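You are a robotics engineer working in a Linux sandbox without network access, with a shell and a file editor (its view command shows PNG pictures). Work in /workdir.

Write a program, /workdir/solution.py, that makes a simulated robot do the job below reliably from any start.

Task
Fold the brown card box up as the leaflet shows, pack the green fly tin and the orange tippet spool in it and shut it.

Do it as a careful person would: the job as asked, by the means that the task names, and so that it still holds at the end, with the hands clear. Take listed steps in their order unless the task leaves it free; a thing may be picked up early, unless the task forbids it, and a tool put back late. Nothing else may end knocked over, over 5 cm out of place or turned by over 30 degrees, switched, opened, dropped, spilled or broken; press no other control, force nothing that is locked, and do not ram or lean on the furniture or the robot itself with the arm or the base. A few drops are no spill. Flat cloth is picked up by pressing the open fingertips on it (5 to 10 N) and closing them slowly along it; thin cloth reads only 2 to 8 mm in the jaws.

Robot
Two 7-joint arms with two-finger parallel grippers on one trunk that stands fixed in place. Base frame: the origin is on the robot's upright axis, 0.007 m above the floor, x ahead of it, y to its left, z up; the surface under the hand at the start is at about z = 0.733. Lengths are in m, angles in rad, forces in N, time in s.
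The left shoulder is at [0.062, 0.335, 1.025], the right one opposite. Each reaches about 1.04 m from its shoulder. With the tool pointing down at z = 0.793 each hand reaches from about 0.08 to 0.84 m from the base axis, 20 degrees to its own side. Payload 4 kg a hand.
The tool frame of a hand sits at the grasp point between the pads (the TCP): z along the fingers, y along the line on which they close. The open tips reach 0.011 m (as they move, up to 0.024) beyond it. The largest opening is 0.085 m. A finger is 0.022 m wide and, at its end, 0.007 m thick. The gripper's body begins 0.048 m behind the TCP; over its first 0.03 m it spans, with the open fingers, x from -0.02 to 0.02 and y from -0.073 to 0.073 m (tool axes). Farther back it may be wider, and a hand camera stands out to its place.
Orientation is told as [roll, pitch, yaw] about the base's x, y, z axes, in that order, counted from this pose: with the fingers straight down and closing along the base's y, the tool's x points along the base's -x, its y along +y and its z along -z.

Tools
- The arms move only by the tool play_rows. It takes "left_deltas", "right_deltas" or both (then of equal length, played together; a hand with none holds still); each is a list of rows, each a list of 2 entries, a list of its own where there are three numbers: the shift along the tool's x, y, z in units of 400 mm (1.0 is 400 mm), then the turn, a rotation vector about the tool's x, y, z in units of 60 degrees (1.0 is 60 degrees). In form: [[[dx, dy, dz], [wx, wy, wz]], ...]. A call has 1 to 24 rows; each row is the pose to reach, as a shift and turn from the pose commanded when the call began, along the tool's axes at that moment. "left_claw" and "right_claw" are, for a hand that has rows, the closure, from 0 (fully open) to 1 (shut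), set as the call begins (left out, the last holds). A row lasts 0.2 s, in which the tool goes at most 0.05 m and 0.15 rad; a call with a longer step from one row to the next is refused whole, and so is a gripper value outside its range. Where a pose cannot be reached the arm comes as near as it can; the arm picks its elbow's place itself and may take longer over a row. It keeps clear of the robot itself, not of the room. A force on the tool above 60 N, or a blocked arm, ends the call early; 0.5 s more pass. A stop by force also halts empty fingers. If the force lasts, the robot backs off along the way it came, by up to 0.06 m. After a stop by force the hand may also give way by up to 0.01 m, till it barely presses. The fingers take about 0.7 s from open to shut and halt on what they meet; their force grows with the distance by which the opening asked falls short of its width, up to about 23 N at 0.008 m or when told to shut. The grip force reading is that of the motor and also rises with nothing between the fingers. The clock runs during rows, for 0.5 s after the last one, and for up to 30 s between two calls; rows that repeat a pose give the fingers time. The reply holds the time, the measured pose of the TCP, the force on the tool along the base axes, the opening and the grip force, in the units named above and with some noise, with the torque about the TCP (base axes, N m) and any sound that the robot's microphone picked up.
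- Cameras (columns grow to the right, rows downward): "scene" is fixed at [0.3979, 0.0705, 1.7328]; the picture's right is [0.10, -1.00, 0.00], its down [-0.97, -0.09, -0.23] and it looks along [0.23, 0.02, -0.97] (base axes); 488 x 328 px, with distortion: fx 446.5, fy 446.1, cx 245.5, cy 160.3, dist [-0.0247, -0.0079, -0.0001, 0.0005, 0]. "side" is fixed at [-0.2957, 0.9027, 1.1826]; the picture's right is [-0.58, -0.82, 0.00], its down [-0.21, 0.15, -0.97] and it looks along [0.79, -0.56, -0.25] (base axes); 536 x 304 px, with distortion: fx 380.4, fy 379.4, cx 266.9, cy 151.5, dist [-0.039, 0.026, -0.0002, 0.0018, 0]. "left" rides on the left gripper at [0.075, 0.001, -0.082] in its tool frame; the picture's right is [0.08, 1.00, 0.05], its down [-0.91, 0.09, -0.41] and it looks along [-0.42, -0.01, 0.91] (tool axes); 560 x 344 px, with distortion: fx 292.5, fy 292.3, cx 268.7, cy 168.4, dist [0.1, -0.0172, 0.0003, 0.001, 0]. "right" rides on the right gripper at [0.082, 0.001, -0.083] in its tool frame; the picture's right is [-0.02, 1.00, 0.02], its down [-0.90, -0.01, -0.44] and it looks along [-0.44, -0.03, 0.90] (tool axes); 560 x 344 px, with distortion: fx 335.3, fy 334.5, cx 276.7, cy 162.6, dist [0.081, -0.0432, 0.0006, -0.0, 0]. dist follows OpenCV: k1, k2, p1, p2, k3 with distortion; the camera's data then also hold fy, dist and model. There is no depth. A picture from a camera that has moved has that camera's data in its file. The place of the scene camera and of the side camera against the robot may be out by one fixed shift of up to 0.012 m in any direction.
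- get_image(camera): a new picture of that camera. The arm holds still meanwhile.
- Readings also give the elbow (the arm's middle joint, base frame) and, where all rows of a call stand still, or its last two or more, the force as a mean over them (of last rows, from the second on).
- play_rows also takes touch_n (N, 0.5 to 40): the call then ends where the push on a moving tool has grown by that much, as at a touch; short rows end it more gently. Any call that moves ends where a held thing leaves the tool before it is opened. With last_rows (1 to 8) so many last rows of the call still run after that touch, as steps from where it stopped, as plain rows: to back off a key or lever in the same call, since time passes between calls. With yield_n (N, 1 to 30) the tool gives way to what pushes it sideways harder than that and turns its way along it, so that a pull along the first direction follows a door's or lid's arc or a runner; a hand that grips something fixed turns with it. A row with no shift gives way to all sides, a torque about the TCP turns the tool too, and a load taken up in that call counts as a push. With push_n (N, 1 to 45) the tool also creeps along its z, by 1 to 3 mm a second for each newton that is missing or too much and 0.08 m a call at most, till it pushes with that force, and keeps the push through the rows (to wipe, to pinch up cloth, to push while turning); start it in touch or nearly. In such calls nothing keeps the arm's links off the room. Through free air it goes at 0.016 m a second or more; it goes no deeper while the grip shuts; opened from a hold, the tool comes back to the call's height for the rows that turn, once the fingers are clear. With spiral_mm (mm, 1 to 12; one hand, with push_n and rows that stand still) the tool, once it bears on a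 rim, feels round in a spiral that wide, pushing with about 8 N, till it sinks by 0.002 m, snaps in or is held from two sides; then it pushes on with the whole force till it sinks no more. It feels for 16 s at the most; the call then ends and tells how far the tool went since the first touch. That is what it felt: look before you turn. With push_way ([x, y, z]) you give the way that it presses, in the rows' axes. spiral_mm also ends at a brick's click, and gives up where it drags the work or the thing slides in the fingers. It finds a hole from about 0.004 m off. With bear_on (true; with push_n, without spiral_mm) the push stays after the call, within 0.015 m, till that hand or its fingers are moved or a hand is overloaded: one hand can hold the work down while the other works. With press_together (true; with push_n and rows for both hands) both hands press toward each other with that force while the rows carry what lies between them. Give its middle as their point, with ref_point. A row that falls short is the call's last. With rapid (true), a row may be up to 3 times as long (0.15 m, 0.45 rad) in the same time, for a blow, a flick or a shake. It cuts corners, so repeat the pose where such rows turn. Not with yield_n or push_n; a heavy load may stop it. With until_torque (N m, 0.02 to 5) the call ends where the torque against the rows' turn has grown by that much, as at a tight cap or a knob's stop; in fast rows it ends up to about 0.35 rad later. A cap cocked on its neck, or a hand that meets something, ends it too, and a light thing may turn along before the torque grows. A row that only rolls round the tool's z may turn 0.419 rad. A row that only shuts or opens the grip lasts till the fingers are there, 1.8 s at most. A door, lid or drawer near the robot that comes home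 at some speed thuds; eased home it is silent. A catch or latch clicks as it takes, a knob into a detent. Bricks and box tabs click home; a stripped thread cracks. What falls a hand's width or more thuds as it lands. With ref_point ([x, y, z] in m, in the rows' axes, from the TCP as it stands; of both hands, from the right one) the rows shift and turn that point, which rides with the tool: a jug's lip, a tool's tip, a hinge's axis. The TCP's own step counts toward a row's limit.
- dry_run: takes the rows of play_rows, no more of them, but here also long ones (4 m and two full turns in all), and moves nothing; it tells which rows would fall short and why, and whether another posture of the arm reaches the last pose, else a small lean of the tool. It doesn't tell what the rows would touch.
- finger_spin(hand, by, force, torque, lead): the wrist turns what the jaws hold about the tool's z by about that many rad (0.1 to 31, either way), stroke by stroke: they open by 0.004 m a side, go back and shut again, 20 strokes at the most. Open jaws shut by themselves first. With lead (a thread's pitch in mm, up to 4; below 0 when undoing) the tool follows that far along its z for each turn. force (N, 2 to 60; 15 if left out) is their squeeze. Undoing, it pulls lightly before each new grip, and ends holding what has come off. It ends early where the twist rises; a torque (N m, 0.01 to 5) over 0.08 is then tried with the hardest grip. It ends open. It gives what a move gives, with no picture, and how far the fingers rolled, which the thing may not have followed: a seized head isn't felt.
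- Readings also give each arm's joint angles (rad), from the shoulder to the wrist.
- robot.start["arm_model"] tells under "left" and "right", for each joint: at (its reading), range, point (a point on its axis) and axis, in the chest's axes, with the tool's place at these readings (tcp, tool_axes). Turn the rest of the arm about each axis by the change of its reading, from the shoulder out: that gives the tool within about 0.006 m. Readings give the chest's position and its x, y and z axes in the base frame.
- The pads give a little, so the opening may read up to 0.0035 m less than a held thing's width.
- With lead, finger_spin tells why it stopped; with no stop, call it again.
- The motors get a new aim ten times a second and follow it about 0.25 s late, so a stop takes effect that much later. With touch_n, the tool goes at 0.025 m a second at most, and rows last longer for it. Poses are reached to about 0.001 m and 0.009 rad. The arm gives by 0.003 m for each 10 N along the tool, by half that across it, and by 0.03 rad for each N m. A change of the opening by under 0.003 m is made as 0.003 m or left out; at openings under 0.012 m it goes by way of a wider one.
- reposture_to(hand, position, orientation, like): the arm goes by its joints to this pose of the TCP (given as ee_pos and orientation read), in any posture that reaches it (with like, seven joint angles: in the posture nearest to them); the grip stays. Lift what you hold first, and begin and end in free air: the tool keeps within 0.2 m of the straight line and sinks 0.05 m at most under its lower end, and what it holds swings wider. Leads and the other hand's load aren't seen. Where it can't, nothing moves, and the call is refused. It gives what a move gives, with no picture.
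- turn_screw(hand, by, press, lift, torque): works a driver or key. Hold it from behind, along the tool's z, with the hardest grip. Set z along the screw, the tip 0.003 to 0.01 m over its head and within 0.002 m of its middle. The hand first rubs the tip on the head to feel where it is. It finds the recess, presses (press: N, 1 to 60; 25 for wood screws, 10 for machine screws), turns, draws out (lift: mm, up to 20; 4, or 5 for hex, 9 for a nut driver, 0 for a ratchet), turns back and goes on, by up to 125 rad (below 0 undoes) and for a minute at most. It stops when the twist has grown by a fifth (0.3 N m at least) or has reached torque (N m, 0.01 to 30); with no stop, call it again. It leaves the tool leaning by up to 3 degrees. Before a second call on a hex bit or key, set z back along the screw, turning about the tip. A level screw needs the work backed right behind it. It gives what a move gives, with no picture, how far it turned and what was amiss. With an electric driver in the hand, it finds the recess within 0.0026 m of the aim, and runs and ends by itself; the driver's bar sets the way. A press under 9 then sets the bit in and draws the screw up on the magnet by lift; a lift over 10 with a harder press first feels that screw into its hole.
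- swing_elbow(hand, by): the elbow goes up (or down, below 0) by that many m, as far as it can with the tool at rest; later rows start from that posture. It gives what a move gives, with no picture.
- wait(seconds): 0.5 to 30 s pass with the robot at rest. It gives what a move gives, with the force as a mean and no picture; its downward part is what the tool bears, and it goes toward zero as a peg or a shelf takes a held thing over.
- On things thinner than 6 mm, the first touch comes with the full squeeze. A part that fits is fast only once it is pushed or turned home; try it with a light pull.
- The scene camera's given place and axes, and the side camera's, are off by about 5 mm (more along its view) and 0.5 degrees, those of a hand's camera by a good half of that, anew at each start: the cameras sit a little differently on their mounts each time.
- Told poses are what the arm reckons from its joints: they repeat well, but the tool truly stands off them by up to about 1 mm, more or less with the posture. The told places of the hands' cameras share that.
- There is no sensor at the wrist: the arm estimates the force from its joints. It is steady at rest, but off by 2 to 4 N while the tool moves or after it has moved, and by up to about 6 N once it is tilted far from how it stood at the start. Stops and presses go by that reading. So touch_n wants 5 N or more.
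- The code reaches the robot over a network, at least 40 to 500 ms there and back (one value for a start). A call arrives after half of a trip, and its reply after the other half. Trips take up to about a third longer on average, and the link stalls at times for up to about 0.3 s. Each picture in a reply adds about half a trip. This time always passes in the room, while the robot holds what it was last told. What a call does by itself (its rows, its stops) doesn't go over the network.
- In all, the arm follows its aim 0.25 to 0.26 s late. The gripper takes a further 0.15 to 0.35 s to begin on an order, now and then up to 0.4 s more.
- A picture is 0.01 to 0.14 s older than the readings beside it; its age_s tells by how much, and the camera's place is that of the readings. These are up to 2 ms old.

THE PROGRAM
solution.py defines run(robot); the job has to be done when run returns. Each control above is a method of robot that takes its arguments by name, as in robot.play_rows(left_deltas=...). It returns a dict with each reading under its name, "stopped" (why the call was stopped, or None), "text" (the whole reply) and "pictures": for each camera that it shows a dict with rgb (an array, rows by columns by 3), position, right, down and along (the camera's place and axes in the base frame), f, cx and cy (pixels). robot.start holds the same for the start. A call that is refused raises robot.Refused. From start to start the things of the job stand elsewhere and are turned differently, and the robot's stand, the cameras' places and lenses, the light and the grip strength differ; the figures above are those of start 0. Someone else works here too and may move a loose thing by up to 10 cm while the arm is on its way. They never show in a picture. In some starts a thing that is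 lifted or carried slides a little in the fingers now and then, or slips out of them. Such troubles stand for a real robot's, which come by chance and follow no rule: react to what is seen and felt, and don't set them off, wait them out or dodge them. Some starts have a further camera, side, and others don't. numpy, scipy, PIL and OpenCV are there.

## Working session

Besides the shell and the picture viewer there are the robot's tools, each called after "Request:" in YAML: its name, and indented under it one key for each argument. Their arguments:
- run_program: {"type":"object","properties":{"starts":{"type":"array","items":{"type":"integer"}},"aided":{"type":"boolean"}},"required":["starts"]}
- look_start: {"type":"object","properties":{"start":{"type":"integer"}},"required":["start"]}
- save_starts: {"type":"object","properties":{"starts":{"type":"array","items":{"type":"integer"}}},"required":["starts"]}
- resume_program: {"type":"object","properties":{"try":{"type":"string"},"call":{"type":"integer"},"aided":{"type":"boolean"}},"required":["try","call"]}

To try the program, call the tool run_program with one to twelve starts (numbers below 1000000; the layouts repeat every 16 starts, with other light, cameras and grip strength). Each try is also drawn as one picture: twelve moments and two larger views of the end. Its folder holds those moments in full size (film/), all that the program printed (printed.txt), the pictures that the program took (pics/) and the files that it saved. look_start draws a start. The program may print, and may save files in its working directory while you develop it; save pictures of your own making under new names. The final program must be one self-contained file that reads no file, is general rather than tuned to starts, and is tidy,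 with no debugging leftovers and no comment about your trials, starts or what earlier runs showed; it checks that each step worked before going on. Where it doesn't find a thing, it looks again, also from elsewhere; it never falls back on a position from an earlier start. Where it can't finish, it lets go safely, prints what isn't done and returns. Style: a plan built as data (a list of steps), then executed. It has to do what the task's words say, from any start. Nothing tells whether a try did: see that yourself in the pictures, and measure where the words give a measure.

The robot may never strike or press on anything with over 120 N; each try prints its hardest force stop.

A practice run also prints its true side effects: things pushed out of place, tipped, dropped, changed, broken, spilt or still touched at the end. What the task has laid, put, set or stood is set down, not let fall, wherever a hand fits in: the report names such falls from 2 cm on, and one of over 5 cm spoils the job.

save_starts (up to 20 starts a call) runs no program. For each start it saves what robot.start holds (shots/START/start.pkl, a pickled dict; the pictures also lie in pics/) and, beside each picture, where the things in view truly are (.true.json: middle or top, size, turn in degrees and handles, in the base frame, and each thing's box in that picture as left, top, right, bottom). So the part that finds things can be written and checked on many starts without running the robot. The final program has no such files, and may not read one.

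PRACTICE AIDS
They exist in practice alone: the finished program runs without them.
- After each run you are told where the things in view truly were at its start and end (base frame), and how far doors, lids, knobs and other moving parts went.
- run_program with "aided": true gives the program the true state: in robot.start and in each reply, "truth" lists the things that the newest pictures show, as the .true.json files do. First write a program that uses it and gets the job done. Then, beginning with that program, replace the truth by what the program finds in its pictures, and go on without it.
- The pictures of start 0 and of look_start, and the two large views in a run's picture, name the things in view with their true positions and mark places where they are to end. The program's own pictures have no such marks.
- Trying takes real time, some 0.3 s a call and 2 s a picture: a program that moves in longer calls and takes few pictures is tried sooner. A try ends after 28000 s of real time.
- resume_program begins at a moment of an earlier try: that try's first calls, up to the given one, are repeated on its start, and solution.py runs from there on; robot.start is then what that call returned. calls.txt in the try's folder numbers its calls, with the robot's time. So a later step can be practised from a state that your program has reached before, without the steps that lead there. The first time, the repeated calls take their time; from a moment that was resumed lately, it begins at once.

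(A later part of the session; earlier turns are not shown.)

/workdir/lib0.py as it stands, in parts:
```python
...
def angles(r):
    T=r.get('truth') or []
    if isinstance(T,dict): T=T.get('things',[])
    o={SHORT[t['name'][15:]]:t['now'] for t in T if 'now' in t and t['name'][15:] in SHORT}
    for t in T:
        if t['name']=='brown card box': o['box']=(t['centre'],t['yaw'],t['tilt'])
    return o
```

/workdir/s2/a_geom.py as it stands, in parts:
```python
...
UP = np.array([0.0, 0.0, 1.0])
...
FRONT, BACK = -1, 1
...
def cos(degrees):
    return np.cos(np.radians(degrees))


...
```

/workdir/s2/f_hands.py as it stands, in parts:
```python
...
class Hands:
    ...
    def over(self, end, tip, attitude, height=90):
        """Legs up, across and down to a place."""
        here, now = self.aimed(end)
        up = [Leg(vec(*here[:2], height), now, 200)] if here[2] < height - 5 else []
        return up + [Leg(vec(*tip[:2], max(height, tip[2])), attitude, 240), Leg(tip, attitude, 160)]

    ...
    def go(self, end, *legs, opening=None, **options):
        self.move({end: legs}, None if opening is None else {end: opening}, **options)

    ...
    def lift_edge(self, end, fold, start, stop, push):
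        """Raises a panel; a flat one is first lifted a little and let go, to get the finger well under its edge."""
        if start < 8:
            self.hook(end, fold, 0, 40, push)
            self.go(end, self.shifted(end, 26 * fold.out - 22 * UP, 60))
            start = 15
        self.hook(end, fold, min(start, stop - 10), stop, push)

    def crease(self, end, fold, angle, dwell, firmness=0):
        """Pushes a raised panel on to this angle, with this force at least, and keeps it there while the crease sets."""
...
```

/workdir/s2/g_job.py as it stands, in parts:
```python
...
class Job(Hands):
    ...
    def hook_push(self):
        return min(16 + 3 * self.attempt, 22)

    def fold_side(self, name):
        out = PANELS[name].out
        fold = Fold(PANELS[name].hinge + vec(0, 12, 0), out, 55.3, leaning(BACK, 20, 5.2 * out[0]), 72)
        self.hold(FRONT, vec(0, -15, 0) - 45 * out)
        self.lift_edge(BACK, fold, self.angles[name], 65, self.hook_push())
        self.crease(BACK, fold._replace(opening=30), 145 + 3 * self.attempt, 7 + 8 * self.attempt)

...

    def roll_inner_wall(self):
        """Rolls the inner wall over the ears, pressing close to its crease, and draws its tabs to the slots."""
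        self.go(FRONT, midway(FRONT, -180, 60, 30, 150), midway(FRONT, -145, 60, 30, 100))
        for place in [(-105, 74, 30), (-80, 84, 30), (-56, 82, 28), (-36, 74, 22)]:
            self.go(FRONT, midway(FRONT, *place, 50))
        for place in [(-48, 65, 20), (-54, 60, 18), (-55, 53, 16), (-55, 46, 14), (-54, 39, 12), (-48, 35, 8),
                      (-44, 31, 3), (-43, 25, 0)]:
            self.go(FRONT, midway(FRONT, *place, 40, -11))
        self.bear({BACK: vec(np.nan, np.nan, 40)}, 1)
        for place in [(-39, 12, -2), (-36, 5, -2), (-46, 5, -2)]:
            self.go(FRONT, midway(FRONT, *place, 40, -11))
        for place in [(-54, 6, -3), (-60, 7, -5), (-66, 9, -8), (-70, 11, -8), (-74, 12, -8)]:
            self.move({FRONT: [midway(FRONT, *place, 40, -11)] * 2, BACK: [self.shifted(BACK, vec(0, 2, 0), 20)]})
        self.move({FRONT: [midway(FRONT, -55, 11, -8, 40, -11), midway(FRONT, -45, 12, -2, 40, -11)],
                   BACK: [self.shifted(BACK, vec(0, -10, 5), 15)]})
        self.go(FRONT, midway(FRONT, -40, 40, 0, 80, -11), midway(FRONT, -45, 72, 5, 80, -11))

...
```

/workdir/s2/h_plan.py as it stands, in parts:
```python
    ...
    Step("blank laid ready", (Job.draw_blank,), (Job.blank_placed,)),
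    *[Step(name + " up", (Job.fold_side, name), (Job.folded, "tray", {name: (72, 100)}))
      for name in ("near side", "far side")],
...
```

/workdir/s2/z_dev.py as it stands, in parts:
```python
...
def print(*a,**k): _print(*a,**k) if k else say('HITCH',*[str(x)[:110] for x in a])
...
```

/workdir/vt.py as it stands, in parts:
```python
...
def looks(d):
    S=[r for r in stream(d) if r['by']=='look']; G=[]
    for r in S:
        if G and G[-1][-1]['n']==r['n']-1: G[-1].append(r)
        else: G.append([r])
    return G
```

Request:
run_program:
  starts: [0,15,2,3]
  aided: true

```text
start 0: the program ran to its end; ended at 366 s after 213 calls; force stops 0; side effects: none; picture: runs/044_start0/film.png
truly, at the start (base frame, m): brown card box middle [0.609, 0.14, 0.734], turned -155.0 degrees; green fly tin middle [0.649, 0.463, 0.741], turned 33.0 degrees; brown card box inside top [0.61, 0.138, 0.736], turned -155.0 degrees; orange tippet spool middle [0.712, -0.156, 0.741], turned -63.0 degrees; brown card box right lid wing middle [0.59, -0.07, 0.734], turned to 0.0 degrees (shut 90.0, open 0.0); brown card box right back ear middle [0.54, 0.007, 0.734], turned to 0.0 degrees (shut 90.0, open 0.0); brown card box inner wall middle [0.543, 0.278, 0.734], turned to -0.0 degrees (shut 90.0, open 0.0); brown card box wall top middle [0.556, 0.251, 0.734], turned to -0.0 degrees (shut 90.0, open 0.0); brown card box lid middle [0.685, -0.021, 0.734], turned to -0.0 degrees (shut 90.0, open 0.0); brown card box lid flap middle [0.721, -0.095, 0.734], turned to -0.0 degrees (shut 90.0, open 0.0); brown card box left front ear middle [0.678, 0.272, 0.734], turned to -0.0 degrees (shut 90.0, open 0.0); brown card box front wall middle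 [0.569, 0.223, 0.734], turned to -0.0 degrees (shut 90.0, open 0.0); brown card box right side middle [0.501, 0.089, 0.734], turned to -0.0 degrees (shut 90.0, open 0.0); brown card box back wall middle [0.648, 0.057, 0.734], turned to -0.0 degrees (shut 90.0, open 0.0); brown card box left side middle [0.716, 0.191, 0.734], turned to -0.0 degrees (shut 90.0, open 0.0); brown card box right front ear middle [0.463, 0.17, 0.734], turned to -0.0 degrees (shut 90.0, open 0.0)
truly, at the end (base frame, m): brown card box middle [0.618, 0.016, 0.734], turned -177.0 degrees; green fly tin middle [0.649, 0.463, 0.741], turned 33.0 degrees; brown card box inside top [0.618, 0.015, 0.736], turned -177.0 degrees; orange tippet spool middle [0.63, -0.376, 0.741], turned -63.0 degrees; brown card box wall top middle [0.615, 0.077, 0.789], turned to 91.1 degrees (shut 90.0, open 0.0); brown card box front wall middle [0.615, 0.081, 0.762], turned to 89.5 degrees (shut 90.0, open 0.0); brown card box inner wall middle [0.616, 0.074, 0.762], turned to 88.2 degrees (shut 90.0, open 0.0); brown card box left front ear middle [0.678, 0.08, 0.762], turned to 89.6 degrees (shut 90.0, open 0.0); brown card box right front ear middle [0.553, 0.075, 0.762], turned to 89.6 degrees (shut 90.0, open 0.0); brown card box lid middle [0.626, -0.162, 0.734], turned to -0.1 degrees (shut 90.0, open 0.0); brown card box lid flap middle [0.63, -0.244, 0.734], turned to 0.0 degrees (shut 90.0, open 0.0); brown card box back wall middle [0.622, -0.075, 0.734], turned to 0.0 degrees (shut 90.0, open 0.0); brown card box right lid wing middle [0.519, -0.169, 0.734], turned to 0.0 degrees (shut 90.0, open 0.0); brown card box left side middle [0.71, 0.02, 0.762], turned to 90.0 degrees (shut 90.0, open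 0.0); brown card box right side middle [0.526, 0.012, 0.762], turned to 89.4 degrees (shut 90.0, open 0.0); brown card box left lid wing middle [0.733, -0.16, 0.734], turned to 0.0 degrees (shut 90.0, open 0.0)
truly, parts that move: brown card box right lid wing turns from 90 (shut) to 0 (open) degrees: 0 at the start, 0 to 0 on the way, 0 at the end; brown card box right back ear turns from 90 (shut) to 0 (open) degrees: 0 at the start, -10.4 to 151.2 on the way, 89 at the end; brown card box inner wall turns from 90 (shut) to 0 (open) degrees: -0 at the start, -0 to 109.4 on the way, 88.2 at the end; brown card box wall top turns from 90 (shut) to 0 (open) degrees: -0 at the start, -0.1 to 97.6 on the way, 91.1 at the end; brown card box lid turns from 90 (shut) to 0 (open) degrees: -0 at the start, -0.1 to -0 on the way, -0.1 at the end; brown card box lid flap turns from 90 (shut) to 0 (open) degrees: -0 at the start, -0 to -0 on the way, 0 at the end; brown card box left front ear turns from 90 (shut) to 0 (open) degrees: -0 at the start, -23.7 to 152.6 on the way, 89.6 at the end; brown card box front wall turns from 90 (shut) to 0 (open) degrees: -0 at the start, -0 to 91.8 on the way, 89.5 at the end

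start 15: the program ran to its end; ended at 415 s after 255 calls; force stops 2, the hardest at 66 N; side effects: none; picture: runs/044_start15/film.png
truly, at the start (base frame, m): brown card box middle [0.599, -0.155, 0.746], turned 128.0 degrees; green fly tin middle [0.783, 0.121, 0.752], turned -67.0 degrees; brown card box inside top [0.598, -0.156, 0.747], turned 128.0 degrees; orange tippet spool middle [0.7, -0.493, 0.753], turned -88.0 degrees; brown card box left lid wing middle [0.524, -0.352, 0.746], turned to 0.0 degrees (shut 90.0, open 0.0); brown card box left back ear middle [0.603, -0.305, 0.746], turned to 0.0 degrees (shut 90.0, open 0.0); brown card box lid middle [0.46, -0.266, 0.746], turned to -0.0 degrees (shut 90.0, open 0.0); brown card box lid flap middle [0.396, -0.317, 0.746], turned to 0.0 degrees (shut 90.0, open 0.0); brown card box back wall middle [0.528, -0.212, 0.746], turned to -0.0 degrees (shut 90.0, open 0.0); brown card box left side middle [0.674, -0.249, 0.746], turned to -0.0 degrees (shut 90.0, open 0.0); brown card box right lid wing middle [0.391, -0.184, 0.746], turned to 0.0 degrees (shut 90.0, open 0.0); brown card box right back ear middle [0.455, -0.118, 0.746], turned to 0.0 degrees (shut 90.0, open 0.0); brown card box left front ear middle [0.744, -0.193, 0.746], turned to -0.0 degrees (shut 90.0, open 0.0); brown card box front wall middle [0.671, -0.098, 0.746], turned to -0.0 degrees (shut 90.0, open 0.0); brown card box right side middle [0.525, -0.062, 0.746], turned to 0.0 degrees (shut 90.0, open 0.0); box leaflet middle [0.897, -0.233, 0.877], turned -97.0 degrees
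truly, at the end (base frame, m): brown card box middle [0.609, -0.044, 0.746], turned 172.0 degrees; green fly tin middle [0.783, 0.121, 0.752], turned -67.0 degrees; brown card box inside top [0.609, -0.046, 0.747], turned 172.0 degrees; orange tippet spool middle [0.7, -0.493, 0.753], turned -88.0 degrees; brown card box inner wall middle [0.619, 0.03, 0.809], turned to 70.3 degrees (shut 90.0, open 0.0); brown card box wall top middle [0.622, 0.054, 0.793], turned to 29.6 degrees (shut 90.0, open 0.0); brown card box front wall middle [0.62, 0.037, 0.768], turned to 52.0 degrees (shut 90.0, open 0.0); brown card box right front ear middle [0.552, 0.027, 0.777], turned to 86.5 degrees (shut 90.0, open 0.0); brown card box left front ear middle [0.68, 0.008, 0.775], turned to 88.9 degrees (shut 90.0, open 0.0); brown card box lid middle [0.585, -0.221, 0.746], turned to -0.0 degrees (shut 90.0, open 0.0); brown card box lid flap middle [0.574, -0.302, 0.746], turned to 0.0 degrees (shut 90.0, open 0.0); brown card box back wall middle [0.597, -0.135, 0.746], turned to -0.0 degrees (shut 90.0, open 0.0); brown card box right lid wing middle [0.479, -0.209, 0.746], turned to 0.1 degrees (shut 90.0, open 0.0); brown card box right side middle [0.515, -0.031, 0.773], turned to 82.4 degrees (shut 90.0, open 0.0); brown card box left lid wing middle [0.691, -0.238, 0.746], turned to 0.1 degrees (shut 90.0, open 0.0); brown card box left side middle [0.701, -0.056, 0.773], turned to 87.2 degrees (shut 90.0, open 0.0)
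truly, parts that move: brown card box left lid wing turns from 90 (shut) to 0 (open) degrees: 0 at the start, 0 to 0.1 on the way, 0.1 at the end; brown card box left back ear turns from 90 (shut) to 0 (open) degrees: 0 at the start, -27.9 to 150.4 on the way, 88.5 at the end; brown card box lid turns from 90 (shut) to 0 (open) degrees: -0 at the start, -0.1 to -0 on the way, -0 at the end; brown card box lid flap turns from 90 (shut) to 0 (open) degrees: 0 at the start, 0 to 0 on the way, 0 at the end; brown card box back wall turns from 90 (shut) to 0 (open) degrees: -0 at the start, -0 to 2.4 on the way, -0 at the end; brown card box left side turns from 90 (shut) to 0 (open) degrees: -0 at the start, -0 to 146.6 on the way, 87.2 at the end; brown card box right lid wing turns from 90 (shut) to 0 (open) degrees: 0 at the start, 0 to 0.1 on the way, 0.1 at the end; brown card box right back ear turns from 90 (shut) to 0 (open) degrees: 0 at the start, -7.7 to 153.4 on the way, 90.5 at the end

start 2: the program ran to its end; ended at 358 s after 199 calls; force stops 0; side effects: none; picture: runs/044_start2/film.png
truly, at the start (base frame, m): brown card box middle [0.537, 0.127, 0.742], turned 147.0 degrees; green fly tin middle [0.634, 0.462, 0.749], turned -20.0 degrees; brown card box inside top [0.536, 0.126, 0.744], turned 147.0 degrees; orange tippet spool middle [0.595, -0.199, 0.749], turned -118.0 degrees; brown card box left lid wing middle [0.529, -0.083, 0.742], turned to 0.0 degrees (shut 90.0, open 0.0); brown card box right front ear middle [0.486, 0.267, 0.742], turned to -0.0 degrees (shut 90.0, open 0.0); brown card box lid flap middle [0.396, -0.091, 0.742], turned to -0.0 degrees (shut 90.0, open 0.0); brown card box left back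 ear middle [0.588, -0.013, 0.742], turned to 0.0 degrees (shut 90.0, open 0.0); brown card box lid middle [0.441, -0.023, 0.742], turned to -0.0 degrees (shut 90.0, open 0.0); brown card box right side middle [0.437, 0.192, 0.742], turned to -0.0 degrees (shut 90.0, open 0.0); brown card box front wall middle [0.587, 0.204, 0.742], turned to -0.0 degrees (shut 90.0, open 0.0); brown card box wall top middle [0.604, 0.23, 0.742], turned to -0.0 degrees (shut 90.0, open 0.0); brown card box inner wall middle [0.62, 0.256, 0.742], turned to -0.0 degrees (shut 90.0, open 0.0); brown card box back wall middle [0.488, 0.05, 0.742], turned to -0.0 degrees (shut 90.0, open 0.0); brown card box right back ear middle [0.388, 0.116, 0.742], turned to 0.0 degrees (shut 90.0, open 0.0); brown card box left side middle [0.637, 0.062, 0.742], turned to -0.0 degrees (shut 90.0, open 0.0)
truly, at the end (base frame, m): brown card box middle [0.507, 0.167, 0.742], turned 179.0 degrees; green fly tin middle [0.634, 0.462, 0.749], turned -20.0 degrees; brown card box inside top [0.507, 0.165, 0.744], turned 179.0 degrees; orange tippet spool middle [0.595, -0.199, 0.749], turned -118.0 degrees; brown card box wall top middle [0.509, 0.228, 0.797], turned to 92.2 degrees (shut 90.0, open 0.0); brown card box front wall middle [0.509, 0.231, 0.77], turned to 89.5 degrees (shut 90.0, open 0.0); brown card box inner wall middle [0.509, 0.224, 0.77], turned to 87.0 degrees (shut 90.0, open 0.0); brown card box left front ear middle [0.571, 0.226, 0.77], turned to 89.6 degrees (shut 90.0, open 0.0); brown card box right front ear middle [0.447, 0.23, 0.77], turned to 89.6 degrees (shut 90.0, open 0.0); brown card box lid middle [0.503, -0.011, 0.742], turned to -0.0 degrees (shut 90.0, open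 0.0); brown card box lid flap middle [0.501, -0.093, 0.742], turned to 0.0 degrees (shut 90.0, open 0.0); brown card box back wall middle [0.505, 0.075, 0.742], turned to 0.0 degrees (shut 90.0, open 0.0); brown card box right lid wing middle [0.396, -0.011, 0.742], turned to 0.1 degrees (shut 90.0, open 0.0); brown card box left lid wing middle [0.61, -0.017, 0.742], turned to 0.1 degrees (shut 90.0, open 0.0); brown card box left side middle [0.599, 0.165, 0.77], turned to 90.0 degrees (shut 90.0, open 0.0); brown card box right side middle [0.416, 0.169, 0.77], turned to 89.8 degrees (shut 90.0, open 0.0)
truly, parts that move: brown card box left lid wing turns from 90 (shut) to 0 (open) degrees: 0 at the start, 0 to 0.1 on the way, 0.1 at the end; brown card box right front ear turns from 90 (shut) to 0 (open) degrees: -0 at the start, -20 to 152 on the way, 89.6 at the end; brown card box lid flap turns from 90 (shut) to 0 (open) degrees: -0 at the start, -0 to -0 on the way, 0 at the end; brown card box left back ear turns from 90 (shut) to 0 (open) degrees: 0 at the start, -26.5 to 150.3 on the way, 88.4 at the end; brown card box lid turns from 90 (shut) to 0 (open) degrees: -0 at the start, -0.1 to -0 on the way, -0 at the end; brown card box right side turns from 90 (shut) to 0 (open) degrees: -0 at the start, -0 to 143.4 on the way, 89.8 at the end; brown card box front wall turns from 90 (shut) to 0 (open) degrees: -0 at the start, -3.2 to 91.9 on the way, 89.5 at the end; brown card box wall top turns from 90 (shut) to 0 (open) degrees: -0 at the start, -0.1 to 97.5 on the way, 92.2 at the end

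start 3: the program ran to its end; ended at 345 s after 192 calls; force stops 0; side effects: none; picture: runs/044_start3/film.png
truly, at the start (base frame, m): brown card box middle [0.632, -0.01, 0.738], turned 174.0 degrees; green fly tin middle [0.731, 0.26, 0.744], turned 143.0 degrees; brown card box inside top [0.632, -0.011, 0.74], turned 174.0 degrees; orange tippet spool middle [0.691, -0.388, 0.745], turned -111.0 degrees; brown card box right lid wing middle [0.507, -0.179, 0.738], turned to 0.0 degrees (shut 90.0, open 0.0); brown card box lid middle [0.614, -0.187, 0.738], turned to -0.0 degrees (shut 90.0, open 0.0); brown card box right back ear middle [0.504, -0.087, 0.738], turned to 0.0 degrees (shut 90.0, open 0.0); brown card box lid flap middle [0.605, -0.268, 0.738], turned to -0.0 degrees (shut 90.0, open 0.0); brown card box back wall middle [0.623, -0.101, 0.738], turned to -0.0 degrees (shut 90.0, open 0.0); brown card box right side middle [0.514, 0.003, 0.738], turned to -0.0 degrees (shut 90.0, open 0.0); brown card box left lid wing middle [0.72, -0.201, 0.738], turned to 0.0 degrees (shut 90.0, open 0.0); brown card box right front ear middle [0.523, 0.092, 0.738], turned to -0.0 degrees (shut 90.0, open 0.0); brown card box left back ear middle [0.741, -0.112, 0.738], turned to 0.0 degrees (shut 90.0, open 0.0); brown card box wall top middle [0.645, 0.112, 0.738], turned to -0.0 degrees (shut 90.0, open 0.0); brown card box inner wall middle [0.648, 0.143, 0.738], turned to -0.0 degrees (shut 90.0, open 0.0); brown card box front wall middle [0.642, 0.082, 0.738], turned to -0.0 degrees (shut 90.0, open 0.0)
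truly, at the end (base frame, m): brown card box middle [0.6, 0.018, 0.738], turned 174.0 degrees; green fly tin middle [0.731, 0.26, 0.744], turned 143.0 degrees; brown card box inside top [0.6, 0.017, 0.74], turned 174.0 degrees; orange tippet spool middle [0.691, -0.388, 0.745], turned -111.0 degrees; brown card box wall top middle [0.606, 0.079, 0.794], turned to 82.3 degrees (shut 90.0, open 0.0); brown card box front wall middle [0.606, 0.082, 0.766], turned to 89.5 degrees (shut 90.0, open 0.0); brown card box inner wall middle [0.606, 0.075, 0.767], turned to 96.9 degrees (shut 90.0, open 0.0); brown card box right front ear middle [0.544, 0.085, 0.766], turned to 89.6 degrees (shut 90.0, open 0.0); brown card box left front ear middle [0.668, 0.073, 0.766], turned to 89.6 degrees (shut 90.0, open 0.0); brown card box lid middle [0.583, -0.159, 0.738], turned to -0.1 degrees (shut 90.0, open 0.0); brown card box lid flap middle [0.575, -0.241, 0.738], turned to 0.0 degrees (shut 90.0, open 0.0); brown card box back wall middle [0.591, -0.073, 0.738], turned to 0.0 degrees (shut 90.0, open 0.0); brown card box left lid wing middle [0.689, -0.172, 0.738], turned to 0.0 degrees (shut 90.0, open 0.0); brown card box right lid wing middle [0.476, -0.152, 0.738], turned to 0.0 degrees (shut 90.0, open 0.0); brown card box right side middle [0.509, 0.027, 0.766], turned to 88.9 degrees (shut 90.0, open 0.0); brown card box left side middle [0.692, 0.009, 0.766], turned to 88.9 degrees (shut 90.0, open 0.0)
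truly, parts that move: brown card box right lid wing turns from 90 (shut) to 0 (open) degrees: 0 at the start, 0 to 0 on the way, 0 at the end; brown card box lid turns from 90 (shut) to 0 (open) degrees: -0 at the start, -0.1 to -0 on the way, -0.1 at the end; brown card box right back ear turns from 90 (shut) to 0 (open) degrees: 0 at the start, -8.2 to 150.3 on the way, 88.5 at the end; brown card box lid flap turns from 90 (shut) to 0 (open) degrees: -0 at the start, -0 to -0 on the way, 0 at the end; brown card box back wall turns from 90 (shut) to 0 (open) degrees: -0 at the start, -0 to 0.6 on the way, 0 at the end; brown card box right side turns from 90 (shut) to 0 (open) degrees: -0 at the start, -0 to 138.7 on the way, 88.9 at the end; brown card box left lid wing turns from 90 (shut) to 0 (open) degrees: 0 at the start, 0 to 0 on the way, 0 at the end; brown card box right front ear turns from 90 (shut) to 0 (open) degrees: -0 at the start, -8.2 to 154.4 on the way, 89.6 at the end
```

```bash
cd /workdir && ./S 044; for s in 0 15 2 3; do ./V 044_start$s 9 | sed -n 9,19p | sed 's/roll_inner_wall//' | cut -c1-130; echo; done
```

```text
-- 044_start0: [9] !! hands 7 mm apart at [-17 38 125] in call 198; [9] DONE; [9] real 683; 
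   looks/step: 1:2 
-- 044_start15: [3] !! share 0.91; [9] !! hands 7 mm apart at [-17 39 125] in call 186; [9] !! hands 8 mm apart at [-17 37 125] in call 225; [9] HITCH inner wall locked: stopped in row 2 (left hand): the force on the tool passed its limit at 64 ; [9] HITCH inner wall locked: stopped in row 2 (left hand): the force on the tool passed its limit at 66 ; [9] FAILED inner wall locked; [9] real 808; 
   looks/step: 1:2 9:3 
-- 044_start2: [9] !! hands 9 mm apart at [14 38 125] in call 183; [9] !! hands 6 mm apart at [-16 38 125] in call 184; [9] DONE; [9] real 702; 
   looks/step: 1:2 
-- 044_start3: [9] !! hands 7 mm apart at [-16 39 125] in call 177; [9] DONE; [9] real 645; 
   looks/step: 
#187 336s : F[-1.4 -48.2 72.0]f[-2 -5 4] FW=92 WT=25 IW=34 FFE=115 NFE=102 
#188 337s : F[-1.3 -39.1 71.0]f[-1 -3 4] WT=33 
#189 338s : F[-1.8 -40.7 69.5]f[0 1 9] WT=35 IW=36 FFE=93 NFE=94 
#190 339s : F[-1.5 -40.8 65.8]f[-0 1 13] FW=89 WT=50 FFE=91 
#191 339s : F[-1.7 -39.3 62.1]f[0 2 19] box[-3.5 -1.7 0.0 -0.1] WT=62 FFE=93 NS=84 
#192 340s : F[-1.8 -38.9 50.7]f[-2 3 11] WT=97 FS=90 FFE=91 NS=90 NFE=91 
#193 341s : F[-1.4 -33.1 43.1]f[-2 2 8] IW=38 
#194 342s : F[-0.5 -29.3 37.0]f[-1 2 6] IW=40 
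#195 343s : F[-0.4 -28.5 29.3]f[-1 3 5] IW=48 
#196 344s bear: B[-3.1 40.9 6.4]f[7 4 37] 
#197 345s : F[-0.3 -25.6 13.8]f[-0 2 4] IW=56 

#175 310s : F[-1.2 -49.5 72.1]f[1 -7 3] B[-2.4 41.5 6.7]f[6 3 28] FW=91 WT=27 IW=31 FFE=108 NFE=94 
#176 311s : F[-0.7 -39.1 71.2]f[1 -5 3] WT=36 
#177 312s : F[-1.0 -40.5 69.1]f[2 -0 8] WT=38 IW=33 FFE=91 
#178 313s : F[-0.9 -40.2 67.3]f[1 0 15] WT=43 
#179 314s : F[-0.9 -39.0 65.1]f[5 0 22] IW=39 NFE=96 
#180 315s : F[-1.0 -38.7 62.9]f[7 -1 30] IW=50 FFE=99 
#181 316s : F[-1.8 -37.0 60.7]f[10 -8 33] IW=56 FFE=108 NS=82 
#182 316s : F[-4.4 -33.4 57.6]f[8 -6 35] IW=62 FFE=107 
#183 317s : F[-5.1 -32.1 55.9]f[8 -6 41] WT=45 
#184 318s bear: F[-4.3 -25.1 40.6]f[-1 4 18] B[-3.0 41.5 6.7]f[10 5 39] WT=37 IW=95 FFE=90 NFE=92 
#185 320s : F[-2.4 -21.1 23.5]f[-2 5 14] FW=89 WT=39 IW=105 NS=85 NFE=89 

#173 326s : F[-0.9 -48.6 72.0]f[1 -6 3] WT=27 IW=28 FFE=114 NFE=106 
#174 327s : F[-1.0 -39.8 70.9]f[0 -4 3] B[-1.4 40.1 6.3]f[6 6 27] WT=36 
#175 328s : F[-0.8 -42.2 67.7]f[-1 1 6] WT=40 IW=30 FFE=93 NFE=94 
#176 329s : F[-1.2 -42.7 63.9]f[2 1 12] FW=88 WT=59 IW=27 
#177 330s : F[-1.1 -42.2 55.4]f[2 4 11] WT=92 IW=25 FS=89 FFE=89 NS=89 NFE=89 
#178 330s : F[-1.9 -40.2 51.0]f[2 3 15] WT=97 IW=33 
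#179 332s : F[-2.3 -34.3 42.6]f[-1 3 9] IW=40 
#180 332s : F[-1.3 -30.7 35.9]f[2 3 5] IW=43 
#181 333s : F[-0.6 -29.3 29.0]f[1 3 6] IW=49 
#182 334s bear: B[-2.2 39.5 6.4]f[9 7 38] 
   !! hands 9 mm apart at [14 38 125] in call 183

#166 314s : F[-1.3 -49.8 71.4]f[0 -6 3] FW=92 WT=31 IW=25 FS=84 FFE=116 NFE=106 
#167 315s : F[-1.5 -40.4 70.7]f[1 -3 4] WT=39 
#168 316s : F[-1.0 -42.1 68.6]f[-1 2 6] WT=44 FFE=98 NFE=96 
#169 317s : F[-1.2 -41.4 66.5]f[3 -1 15] WT=51 FFE=96 
#170 317s : F[-1.3 -40.2 64.4]f[5 -1 21] WT=57 FFE=100 NFE=99 
#171 318s : F[-1.1 -39.9 62.7]f[9 -2 30] IW=29 NS=84 
#172 319s : F[-1.5 -39.7 61.2]f[14 -9 39] WT=60 IW=30 
#173 320s : F[-3.0 -38.4 59.7]f[13 -12 41] B[-2.2 40.8 6.0]f[5 4 24] 
#174 321s : F[-4.5 -36.6 58.3]f[12 -12 48] IW=38 
#175 322s bear: F[0.2 -28.8 27.0]f[0 3 0] B[-2.5 40.6 6.4]f[9 7 37] box[-3.3 -1.8 -0.4 -0.2] FW=88 WT=82 IW=68 FS=89 FFE=89 NS=89 
#176 323s : F[0.0 -26.7 12.8]f[-1 1 3] WT=87 
```

```bash
cd /workdir && cat tt.py vt.py; cat s2/d_see.py
```

```text
from vt import *
import multiprocessing as mp
src=open('s2/h_plan.py').read()
class J:
    def __getattr__(s,k): return k
Job=J(); exec(src); LIM={s.goal:(s.check[-1] if isinstance(s.check[-1],dict) else {}) for s in PLAN}; LIM['inner wall locked']=dict.fromkeys(['front wall','inner wall','wall top'],90); GO=[s.goal for s in PLAN]
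def sh(k): return ''.join(w[0] for w in k.split()).upper()+'i'*('wing' in k) if ' ' in k else k
def one(d):
    EDGE=eval(open(f'runs/{d}/state.txt').readlines()[-1])['job']['edge']; told=set()
    G=looks(d); rng=np.random.default_rng(1); ang={}; out=[]; E=[]; T0=time.process_time(); n=0
    for i,g in enumerate(G):
        r=g[-1]; T=boxof(r['true'],r['prior'][0][2]); V=[viewof(x) for x in g]; [v.keep_to_table(EDGE) for v in V]
        for mode in MODES:
            k=GO.index(r['step'])+(mode=='n')
            if k>=len(GO): continue
            lim=LIM[GO[k]]; F=Frame(*r['prior'][:2])
            if mode=='p': F=T.frame.moved(vec(*rng.uniform(-12,12,2),0),rng.uniform(-5,5))
            b=track_box(Box(F,{**ang,**{k:np.mean(v) for k,v in lim.items()}}),V,list(lim)); n+=1
            e=err(T.frame,b); bad={k:f'{v:.0f}/{T.angles[k]:.0f}' for k,v in b.angles.items() if abs(v-T.angles[k])>(4 if k in lim else 7)}; share=outline_share(b,V)
            if mode=='r': ang=b.angles; E.append(np.r_[e,share])
            bad={k:v for k,v in bad.items() if k in lim or k not in told}; told|=set(bad) if mode=='r' else set()
            if bad or np.abs(e[:2]).max()>1.7 or abs(e[3])>0.8 or share<.75: out.append(f"{i}{mode} {GO[k]} {e[[0,1,3]]} s{share:.2f} "+' '.join(sh(k)+'='+v for k,v in bad.items()))
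    return f'{d} mean{np.mean(E,0)} sd{np.std(E,0)} {(time.process_time()-T0)/n:.1f}s\n  '+'\n  '.join(out)
MODES=sys.argv[1]
for s in mp.Pool(2).imap(one,sys.argv[2:]): print(s)
import pickle,glob,time,sys,json,types
for f in ('a_geom','b_arms','c_box','d_see','e_table'): exec(compile(open(f'/workdir/s2/{f}.py').read(),f,'exec'))
def arms_of(start,r):
    a=Arms(types.SimpleNamespace(start=start)); a.reading={**start,**r}; return a
PIV={'back wall':(0,64),'front wall':(0,-64),'right side':(91.5,0),'left side':(-91.5,0),'lid flap':(0,237),'lid':(0,119.2),'inner wall':(0,-126.2)}
def flat_truth(T):
    b=T['brown card box'];P=[((0,0),b['centre'])]+[(PIV[k[15:]],t['pivot']) for k,t in T.items() if k[15:] in PIV]
    a=np.array([p[0] for p in P])/1e3;c=np.array([p[1][:2] for p in P]);a=a[:,0]+1j*a[:,1];c=c[:,0]+1j*c[:,1]
    yaw=np.angle(((c-c.mean())*(a-a.mean()).conj()).sum());o=(c-a*np.exp(1j*yaw)).mean()
    return Frame(vec(o.real,o.imag,(b['centre'][2]-0.0015+sum(b['foot_top_z'])-0.003)/3),np.degrees(yaw)+90)
def draw(view,pic,box,sc=1.5):
    im=np.array(pic['rgb'])[...,::-1].copy(); m=np.isnan(view.tones[...,0]); im[m]=im[m]//2+np.array([60,0,0],np.uint8)
    im=cv2.resize(im,None,fx=sc,fy=sc,interpolation=cv2.INTER_CUBIC)
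    rims,n,clear,st=view.edges(box,2)
    for p,c,s in zip(view.project(box.points(rims)),clear,st.max(1) if len(st) else []):
        cv2.circle(im,tuple(int(v) for v in np.round(((p+.5)*sc-.5)*8)),8,((0,200,0) if c else (255,120,0)) if s>.5 else (0,0,255),-1,cv2.LINE_AA,3)
    return im
def grid(ims,cols,out='/tmp/m.png'):
    H=max(i.shape[0] for i in ims);W=max(i.shape[1] for i in ims);o=np.zeros((H*((len(ims)+cols-1)//cols),W*cols,3),np.uint8)
    for k,i in enumerate(ims): o[k//cols*H:k//cols*H+i.shape[0],k%cols*W:k%cols*W+i.shape[1]]=i
    cv2.imwrite(out,o)
def err(T,box): return np.round(np.r_[T.local(box.frame.origin),(box.frame.heading-T.heading+180)%360-180],1)
np.set_printoptions(suppress=True,linewidth=200,precision=2)
def stream(d):
    out=[]
    with open(f'/workdir/runs/{d}/views.pkl','rb') as f:
        while 1:
            try: r=pickle.load(f)
            except EOFError: return out
            r['pic']['rgb']=cv2.imdecode(r['pic']['rgb'],1); r['run']=d; out.append(r)
def boxof(t,z=None): return Box(Frame(vec(*t[0][:2],t[0][2] if z is None else z),t[1]),t[2])
def viewof(r): return View(r['cam'],r['pic'],r['fix'].copy(),r['balls'])
def looks(d):
    S=[r for r in stream(d) if r['by']=='look']; G=[]
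    for r in S:
        if G and G[-1][-1]['n']==r['n']-1: G[-1].append(r)
        else: G.append([r])
    return G


# ---------------------------------------------------------------- seeing

CELL = 0.003
MAP_CORNER = vec(0.1, -0.9)
MAP_SHAPE = (350, 600)


def cells_to_places(cells, height):
    flat = MAP_CORNER + CELL * np.asarray(cells, float)
    return np.concatenate([flat, np.full(flat.shape[:-1] + (1,), height)], axis=-1)


def sample(image, pixels):
    """The image at a table of pixel places; NaN outside it."""
    return cv2.remap(image, pixels.astype(np.float32), None, cv2.INTER_LINEAR, borderValue=(np.nan,) * 4)


class View:
    """A picture with its camera; `fix` corrects that camera's place (mm), turn (degrees) and zoom (%)."""

    def __init__(self, camera, picture, fix, robot_balls):
        self.camera, self.fix = camera, fix
        self.told_place = np.array(picture["position"])
        self.told_axes = np.column_stack([picture[key] for key in ("right", "down", "along")])
        self.told_focal = vec(picture["f"], picture.get("fy", picture["f"]))
        self.centre = vec(picture["cx"], picture["cy"])
        self.distortion = np.array(picture.get("dist", np.zeros(5)), float)
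        colour = cv2.GaussianBlur(np.asarray(picture["rgb"], np.float32), (0, 0), 0.7)
        red, green, blue = np.moveaxis(np.log(colour + 8), 2, 0)
        self.tones = np.dstack([red - blue, green, green - red])
        self.tones[self.covered(robot_balls)] = np.nan
        self.card = None

    def eye(self, fix=None):
        return self.told_place + self.told_axes @ (self.fix if fix is None else fix)[:3] / 1000

    def axes(self, fix=None):
        return self.told_axes @ rotation(np.radians((self.fix if fix is None else fix)[3:6]))

    def focal(self, fix=None):
        return self.told_focal * (1 + (self.fix if fix is None else fix)[6] / 100)

    def project(self, points, fix=None):
        local = (points - self.eye(fix)) @ self.axes(fix)
        x, y = np.moveaxis(local[..., :2] / np.maximum(local[..., 2:], 1e-4), -1, 0)
        k1, k2, p1, p2, k3 = self.distortion
        r2 = np.minimum(x * x + y * y, 1.5)
        scale = 1 + r2 * (k1 + r2 * (k2 + r2 * k3)) + np.clip(2 * (p1 * y + p2 * x), -0.1, 0.1)
        return np.stack([x * scale + p2 * r2, y * scale + p1 * r2], -1) * self.focal(fix) + self.centre

    def cast(self, pixels, height):
        """Where the pixels' rays meet the level plane at this height."""
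        flat = ((np.asarray(pixels, float) - self.centre) / self.focal()).reshape(-1, 1, 2)
        flat = cv2.undistortPoints(flat, np.eye(3), self.distortion)[:, 0]
        rays = np.c_[flat, np.ones(len(flat))] @ self.axes().T
        return self.eye() + rays * (height - self.eye()[2]) / rays[:, 2:]

    def covered(self, balls):
        """The pixels behind the robot, which is given as rows of (centre, radius)."""
        mask = np.zeros(self.tones.shape[:2], np.uint8)
        sight = balls[:, :3] - self.eye()
        depths, distances = sight @ self.axes()[:, 2], np.linalg.norm(sight, axis=1)
        for pixel, radius, depth, distance in zip(self.project(balls[:, :3]), balls[:, 3], depths, distances):
            if depth > max(2 * radius, 0.5 * distance):
                size = self.told_focal[0] * radius / depth * np.sqrt(distance / depth)
                cv2.circle(mask, (int(pixel[0]), int(pixel[1])), int(size) + 3, 1, -1)
        return mask > 0

    def keep_to_table(self, edge):
        """Blanks what lies beyond the table's edge, and tells card (1) from the grey top (-1) in the rest."""
        pixels = np.indices(self.tones.shape[:2])[::-1].reshape(2, -1).T
        beyond = edge.local(self.cast(pixels, edge.origin[2]))[:, 0] > 0
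        self.tones[beyond.reshape(self.tones.shape[:2])] = np.nan
        warmth = self.tones[::2, ::2, 0]
        self.card = np.nan_to_num(np.clip((warmth - np.nanpercentile(warmth, 10) - 0.22) / 0.08, -1, 1))

    def card_under(self, box):
        """How much more card than table shows where the box would stand in the picture."""
        shape = np.zeros(self.card.shape, np.uint8)
        pixels = np.round(self.project(box.points(slice(None))) / 2).clip(-2000, 2000).astype(np.int32)
        for index in range(len(PANELS)):
            cv2.fillConvexPoly(shape, cv2.convexHull(pixels[RIM_PANEL == index]), 1)
        return (self.card * shape).sum()

    def from_above(self, image, height):
        """The image laid out as a map of the level plane at this height."""
        return sample(image, self.project(cells_to_places(np.dstack(np.indices(MAP_SHAPE)), height)))

    def edges(self, box, reach, names=PANELS):
        """The box's outline points in view, and how like an edge the picture is up to `reach` pixels off them."""
        rims, outward, clear = box.contour(self.eye(), names)
        points = box.points(rims)
        pixels = self.project(points)
        normals = unit(self.project(points + 0.001 * outward) - pixels + 1e-9)
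        if not len(rims):
            return rims, normals, clear, np.zeros((0, 2 * reach + 1))
        steps = np.arange(-reach - 1.5, reach + 2)[:, None]
        profile = sample(self.tones, pixels[:, None] + normals[:, None] * steps)
        drop = profile[:, :-3] - profile[:, 3:]
        strength = np.where(clear[:, None], drop[..., 0] / 0.16, np.abs(drop[..., 1]) / 0.2)
        known = np.isfinite(strength[:, max(reach - 3, 0):reach + 4]).all(1)
        return rims[known], normals[known], clear[known], np.nan_to_num(strength[known])


def outline_score(box, views, names):
    """Outline points off any edge count against the box; those on an edge between card and card count for it."""
    found = [view.edges(box, 1, names) for view in views]
    return sum((np.clip(strength.mean(1), 0, np.where(clear, 0.45, 1)) - 0.45).sum() for _, _, clear, strength in found)


def outline_share(box, views):
    """The share of the box's outline against the room that the pictures bear out."""
    found = [view.edges(box, 2) for view in views]
    hits = np.concatenate([strength[clear].max(1) > 0.5 for _, _, clear, strength in found])
    return hits.sum() / max(len(hits), 60)


def sweep_panels(box, views, choices, expected):
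    """The box with those of the given angles of its panels that fit the pictures best."""
    def merit(choice):
        return (sum(view.card_under(choice) for view in views) / 25 + outline_score(choice, views, families(choices))
                - 0.15 * sum(min(abs(choice.angles[name] - expected[name]), 30) for name in choices))

    return max((box.folded(dict(zip(choices, angles))) for angles in product(*choices.values())), key=merit)


def search_table(box, view, turns):
    """Slides the box's outline over the whole table, at each of these turns, to where it fits best."""
    height, half = box.frame.origin[2], 115
    warmth = view.from_above(view.tones[..., 0], height)
    card = np.clip((warmth - np.nanpercentile(warmth[100:230, 130:470], 30)) / 0.35, 0, 1)
    card = np.pad(np.nan_to_num(card, nan=0.5), half, constant_values=0.5).astype(np.float32)
    best, found = -np.inf, box
    for turn in turns:
        choice = Box(box.frame.moved(vec(0, 0, 0), turn), box.angles)
        rays = choice.points(slice(None)) - view.eye()
        shadow = view.eye() + rays * (height - view.eye()[2]) / rays[:, 2:]
        cells = np.round((shadow - box.frame.origin)[:, 1::-1] / CELL + half).astype(np.int32)
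        shape = np.zeros((2 * half + 1,) * 2, np.float32)
        for index in range(len(PANELS)):
            cv2.fillConvexPoly(shape, cv2.convexHull(cells[RIM_PANEL == index]), 1)
        scores = cv2.matchTemplate(card, shape - cv2.blur(shape, (15, 15)), cv2.TM_CCORR)
        if scores.max() > best:
            best, cell = scores.max(), np.unravel_index(scores.argmax(), scores.shape)
            found = Box(Frame(cells_to_places(cell, height), choice.frame.heading), box.angles)
    return found


def matched_edges(box, view, reach, names):
    """Outline points with their normals, the pixels of the edges found near them, and their weights."""
    rims, normals, clear, strength = view.edges(box, reach, names)
    offsets = np.arange(-reach, reach + 1)
    best = offsets[(np.minimum(strength, 1 + 0.3 * strength) * (1 - 0.3 * (offsets / reach) ** 2)).argmax(1)]
    peak = np.clip(strength, 1e-3, None) ** 2 * (np.abs(offsets - best[:, None]) <= 2)
    pixels = view.project(box.points(rims)) + normals * (peak @ offsets / peak.sum(1))[:, None]
    return rims, normals, pixels, np.where(clear, 1.0, 0.15) * (peak.max(1) > 0.25) * (np.abs(best) < reach)


def fit_box(box, views, slack, height_slack=0.0, reaches=(12, 8, 5, 4, 4), names=PANELS):
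    """Fits the box's outline to the pictures; `slack` names the creases and cameras that may give, and how far."""
    spreads = {"place": vec(10, 10, height_slack, 3), **{key: np.atleast_1d(value) for key, value in slack.items()}}
    ends = np.cumsum([len(spread) for spread in spreads.values()])

    def unpack(state):
        change = {key: part * spreads[key] for key, part in zip(spreads, np.split(state, ends[:-1]))}
        angles = {name: box.angles[name] + change.get(name, [0])[0] for name in PANELS}
        fixes = [view.fix + change.get(view.camera, 0) for view in views]
        return Box(box.frame.moved(change["place"][:3], change["place"][3]), angles), fixes

    def misses(state, matches):
        guess, fixes = unpack(state)
        return np.concatenate([((view.project(guess.points(rims), fix) - pixels) * normals).sum(1)
                               for view, fix, (rims, normals, pixels, _) in zip(views, fixes, matches)])

    total, steps = np.zeros(ends[-1]), np.eye(ends[-1])
    for reach in reaches:
        matches = [matched_edges(box, view, reach, names) for view in views]
        miss, state = misses(0 * total, matches), 0 * total
        slopes = np.column_stack([(misses(0.01 * step, matches) - miss) / 0.01 for step in steps])
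        for scale in np.geomspace(reach, 0.2 * reach, 6):
            weight = np.concatenate([match[3] for match in matches]) / (1 + ((miss + slopes @ state) / scale) ** 2)
            weighted = 0.3 * slopes.T * weight
            state = -np.linalg.solve(weighted @ slopes + steps, weighted @ miss + total)
        total += state
        box, fixes = unpack(state)
        for view, fix in zip(views, fixes):
            view.fix[:] = fix
    return box


def track_box(box, views, changed):
    """Fits a box that stands about where it is expected; the changed panels may stand at any angle."""
    loose, expected = families(changed), box.angles
    box = fit_box(box, views, {}, reaches=(30, 16, 8), names=set(PANELS) - loose)
    if len(changed) > 1:
        box = sweep_panels(box, views, {name: range(0, 120, 10) for name in changed[:2]}, expected)
    for name in changed:
        box = sweep_panels(box, views, {name: np.arange(-15, 125, 2.5)}, expected)
    slack = {name: 8 if name in loose else 3 for name in PANELS if box.angles[name] or name in loose}
    return fit_box(box, views, slack, reaches=(10, 6, 4, 4))
```

```bash
cd /workdir && python3 - <<'E'
from vt import *
for d in sorted(glob.glob('runs/04[34]_*')):
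    d=d[5:]; St=[eval(l) for l in open(f'runs/{d}/state.txt')]; G=looks(d); o=''
    for k,name in ((2,'near side'),(3,'far side'),(4,'far front ear'),(5,'near front ear'),(6,'far back ear'),(7,'near back ear')):
        g=[g for g in G if g[0]['step'].startswith(name)][-1]
        o+=f" {St[k+1]['job']['angles'][name]:.1f}/{g[-1]['true'][2][name]:.1f}"
    print(d,o)
E
./V 044_start3 2 | cut -c1-130 | tail -9; ./V 044_start15 2 | cut -c1-130 | tail -9
```

```text
043_start0  82.4/80.7 87.0/85.1 87.1/88.8 89.3/89.7 88.4/87.7 90.5/89.9
043_start15  79.2/80.5 87.9/86.3 81.4/83.4 88.0/90.0 88.0/90.2 89.5/89.9
043_start2  87.3/85.4 86.6/85.6 89.0/88.5 89.4/89.7 86.5/89.3 87.7/88.8
043_start3  80.4/80.6 87.7/85.7 89.6/88.8 90.6/90.5 86.3/88.2 89.0/89.3
044_start0  84.0/82.5 87.4/85.4 88.3/90.0 89.4/89.6 89.3/88.0 89.4/89.1
044_start15  80.6/81.7 87.7/86.3 87.6/88.9 84.3/86.5 86.3/88.6 89.9/90.6
044_start2  86.3/84.7 87.2/86.0 90.0/88.6 88.7/89.5 86.2/88.6 88.6/89.4
044_start3  82.0/81.8 87.4/85.4 89.6/88.5 91.0/91.0 86.3/88.5 89.4/88.5
#41 80s crease: F[-47.5 -5.1 6.7]f[5 -3 25] B[59.3 0.1 38.9]f[4 1 -1]w30 box[-6.0 0.7 -0.4 -0.0] NS=110 
#42 83s crease: B[43.9 1.7 33.5]f[2 -0 3]w30 NS=134 
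#43 83s crease: B[44.1 1.4 32.3]f[3 0 5]w31 box[-4.7 0.4 -0.4 -0.0] NS=137 NFE=-3 NBE=-3 
#44 84s crease: NFE=-6 NBE=-6 
#45 92s crease: B[42.9 1.3 31.3]f[3 -0 4]w31 NS=139 NFE=-8 NBE=-8 
#46 94s crease: B[102.2 2.0 74.5]f[-1 1 -3]w30 NS=82 NFE=-1 NBE=-1 
#47 96s let_go: F[-46.5 -5.4 17.0]f[-1 -0 0] B[102.9 2.3 84.3]f[0 0 -2]w30 
   seen-true [1.2 0.0 0.4 0.3]
== 3 far side up (call 50)
#50 82s crease: B[58.2 -0.3 38.0]f[4 0 -2]w31 box[-4.4 2.0 -0.5 -0.0] NS=113 
#51 84s crease: B[44.1 1.8 34.0]f[3 -1 2]w30 NS=134 
#52 85s crease: B[43.1 1.6 32.4]f[4 -0 6]w31 NS=137 NFE=-4 NBE=-4 
#53 86s crease: NFE=-7 NBE=-7 
#54 94s crease: 
#55 95s crease: B[102.4 2.0 74.5]f[1 0 -1]w30 NS=82 NFE=-1 NBE=-1 
#56 97s let_go: F[-47.2 -5.1 16.2]f[-0 -1 -0] B[102.8 2.6 84.2]f[-0 1 -1]w30 
   seen-true [1.0 -1.0 0.5 -0.0]
== 3 far side up (call 59)
```

```bash
cd /workdir && python3 - <<'E'
p='s2/g_job.py'; s=open(p).read()
s=s.replace('''        self.lift_edge(BACK, fold, self.angles[name], 65, self.hook_push())
        self.crease(BACK, fold._replace(opening=30), 145 + 3 * self.attempt, 7 + 8 * self.attempt)''','''        if self.angles[name] < 60:
            self.lift_edge(BACK, fold, self.angles[name], 65, self.hook_push())
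        else:
            astride = fold.hinge + out * fold.length * cos(self.angles[name]) + 40 * UP
            self.go(BACK, *self.over(BACK, astride, fold.attitude), opening=30)
        self.crease(BACK, fold._replace(opening=30), 149 + 2 * self.attempt, 7 + 4 * self.attempt, 11)''')
s=s.replace('''[(-48, 65, 20), (-54, 60, 18), (-55, 53, 16), (-55, 46, 14), (-54, 39, 12), (-48, 35, 8),''','''[(-47, 65, 20), (-54, 60, 18), (-56, 53, 16), (-55, 46, 14), (-53, 40, 12), (-48, 35, 8),''')
open(p,'w').write(s)
p='s2/h_plan.py'; s=open(p).read()
s=s.replace('(72, 100)','(84.5, 100)')
open(p,'w').write(s)
E
./B
```

```text
(no output)
```

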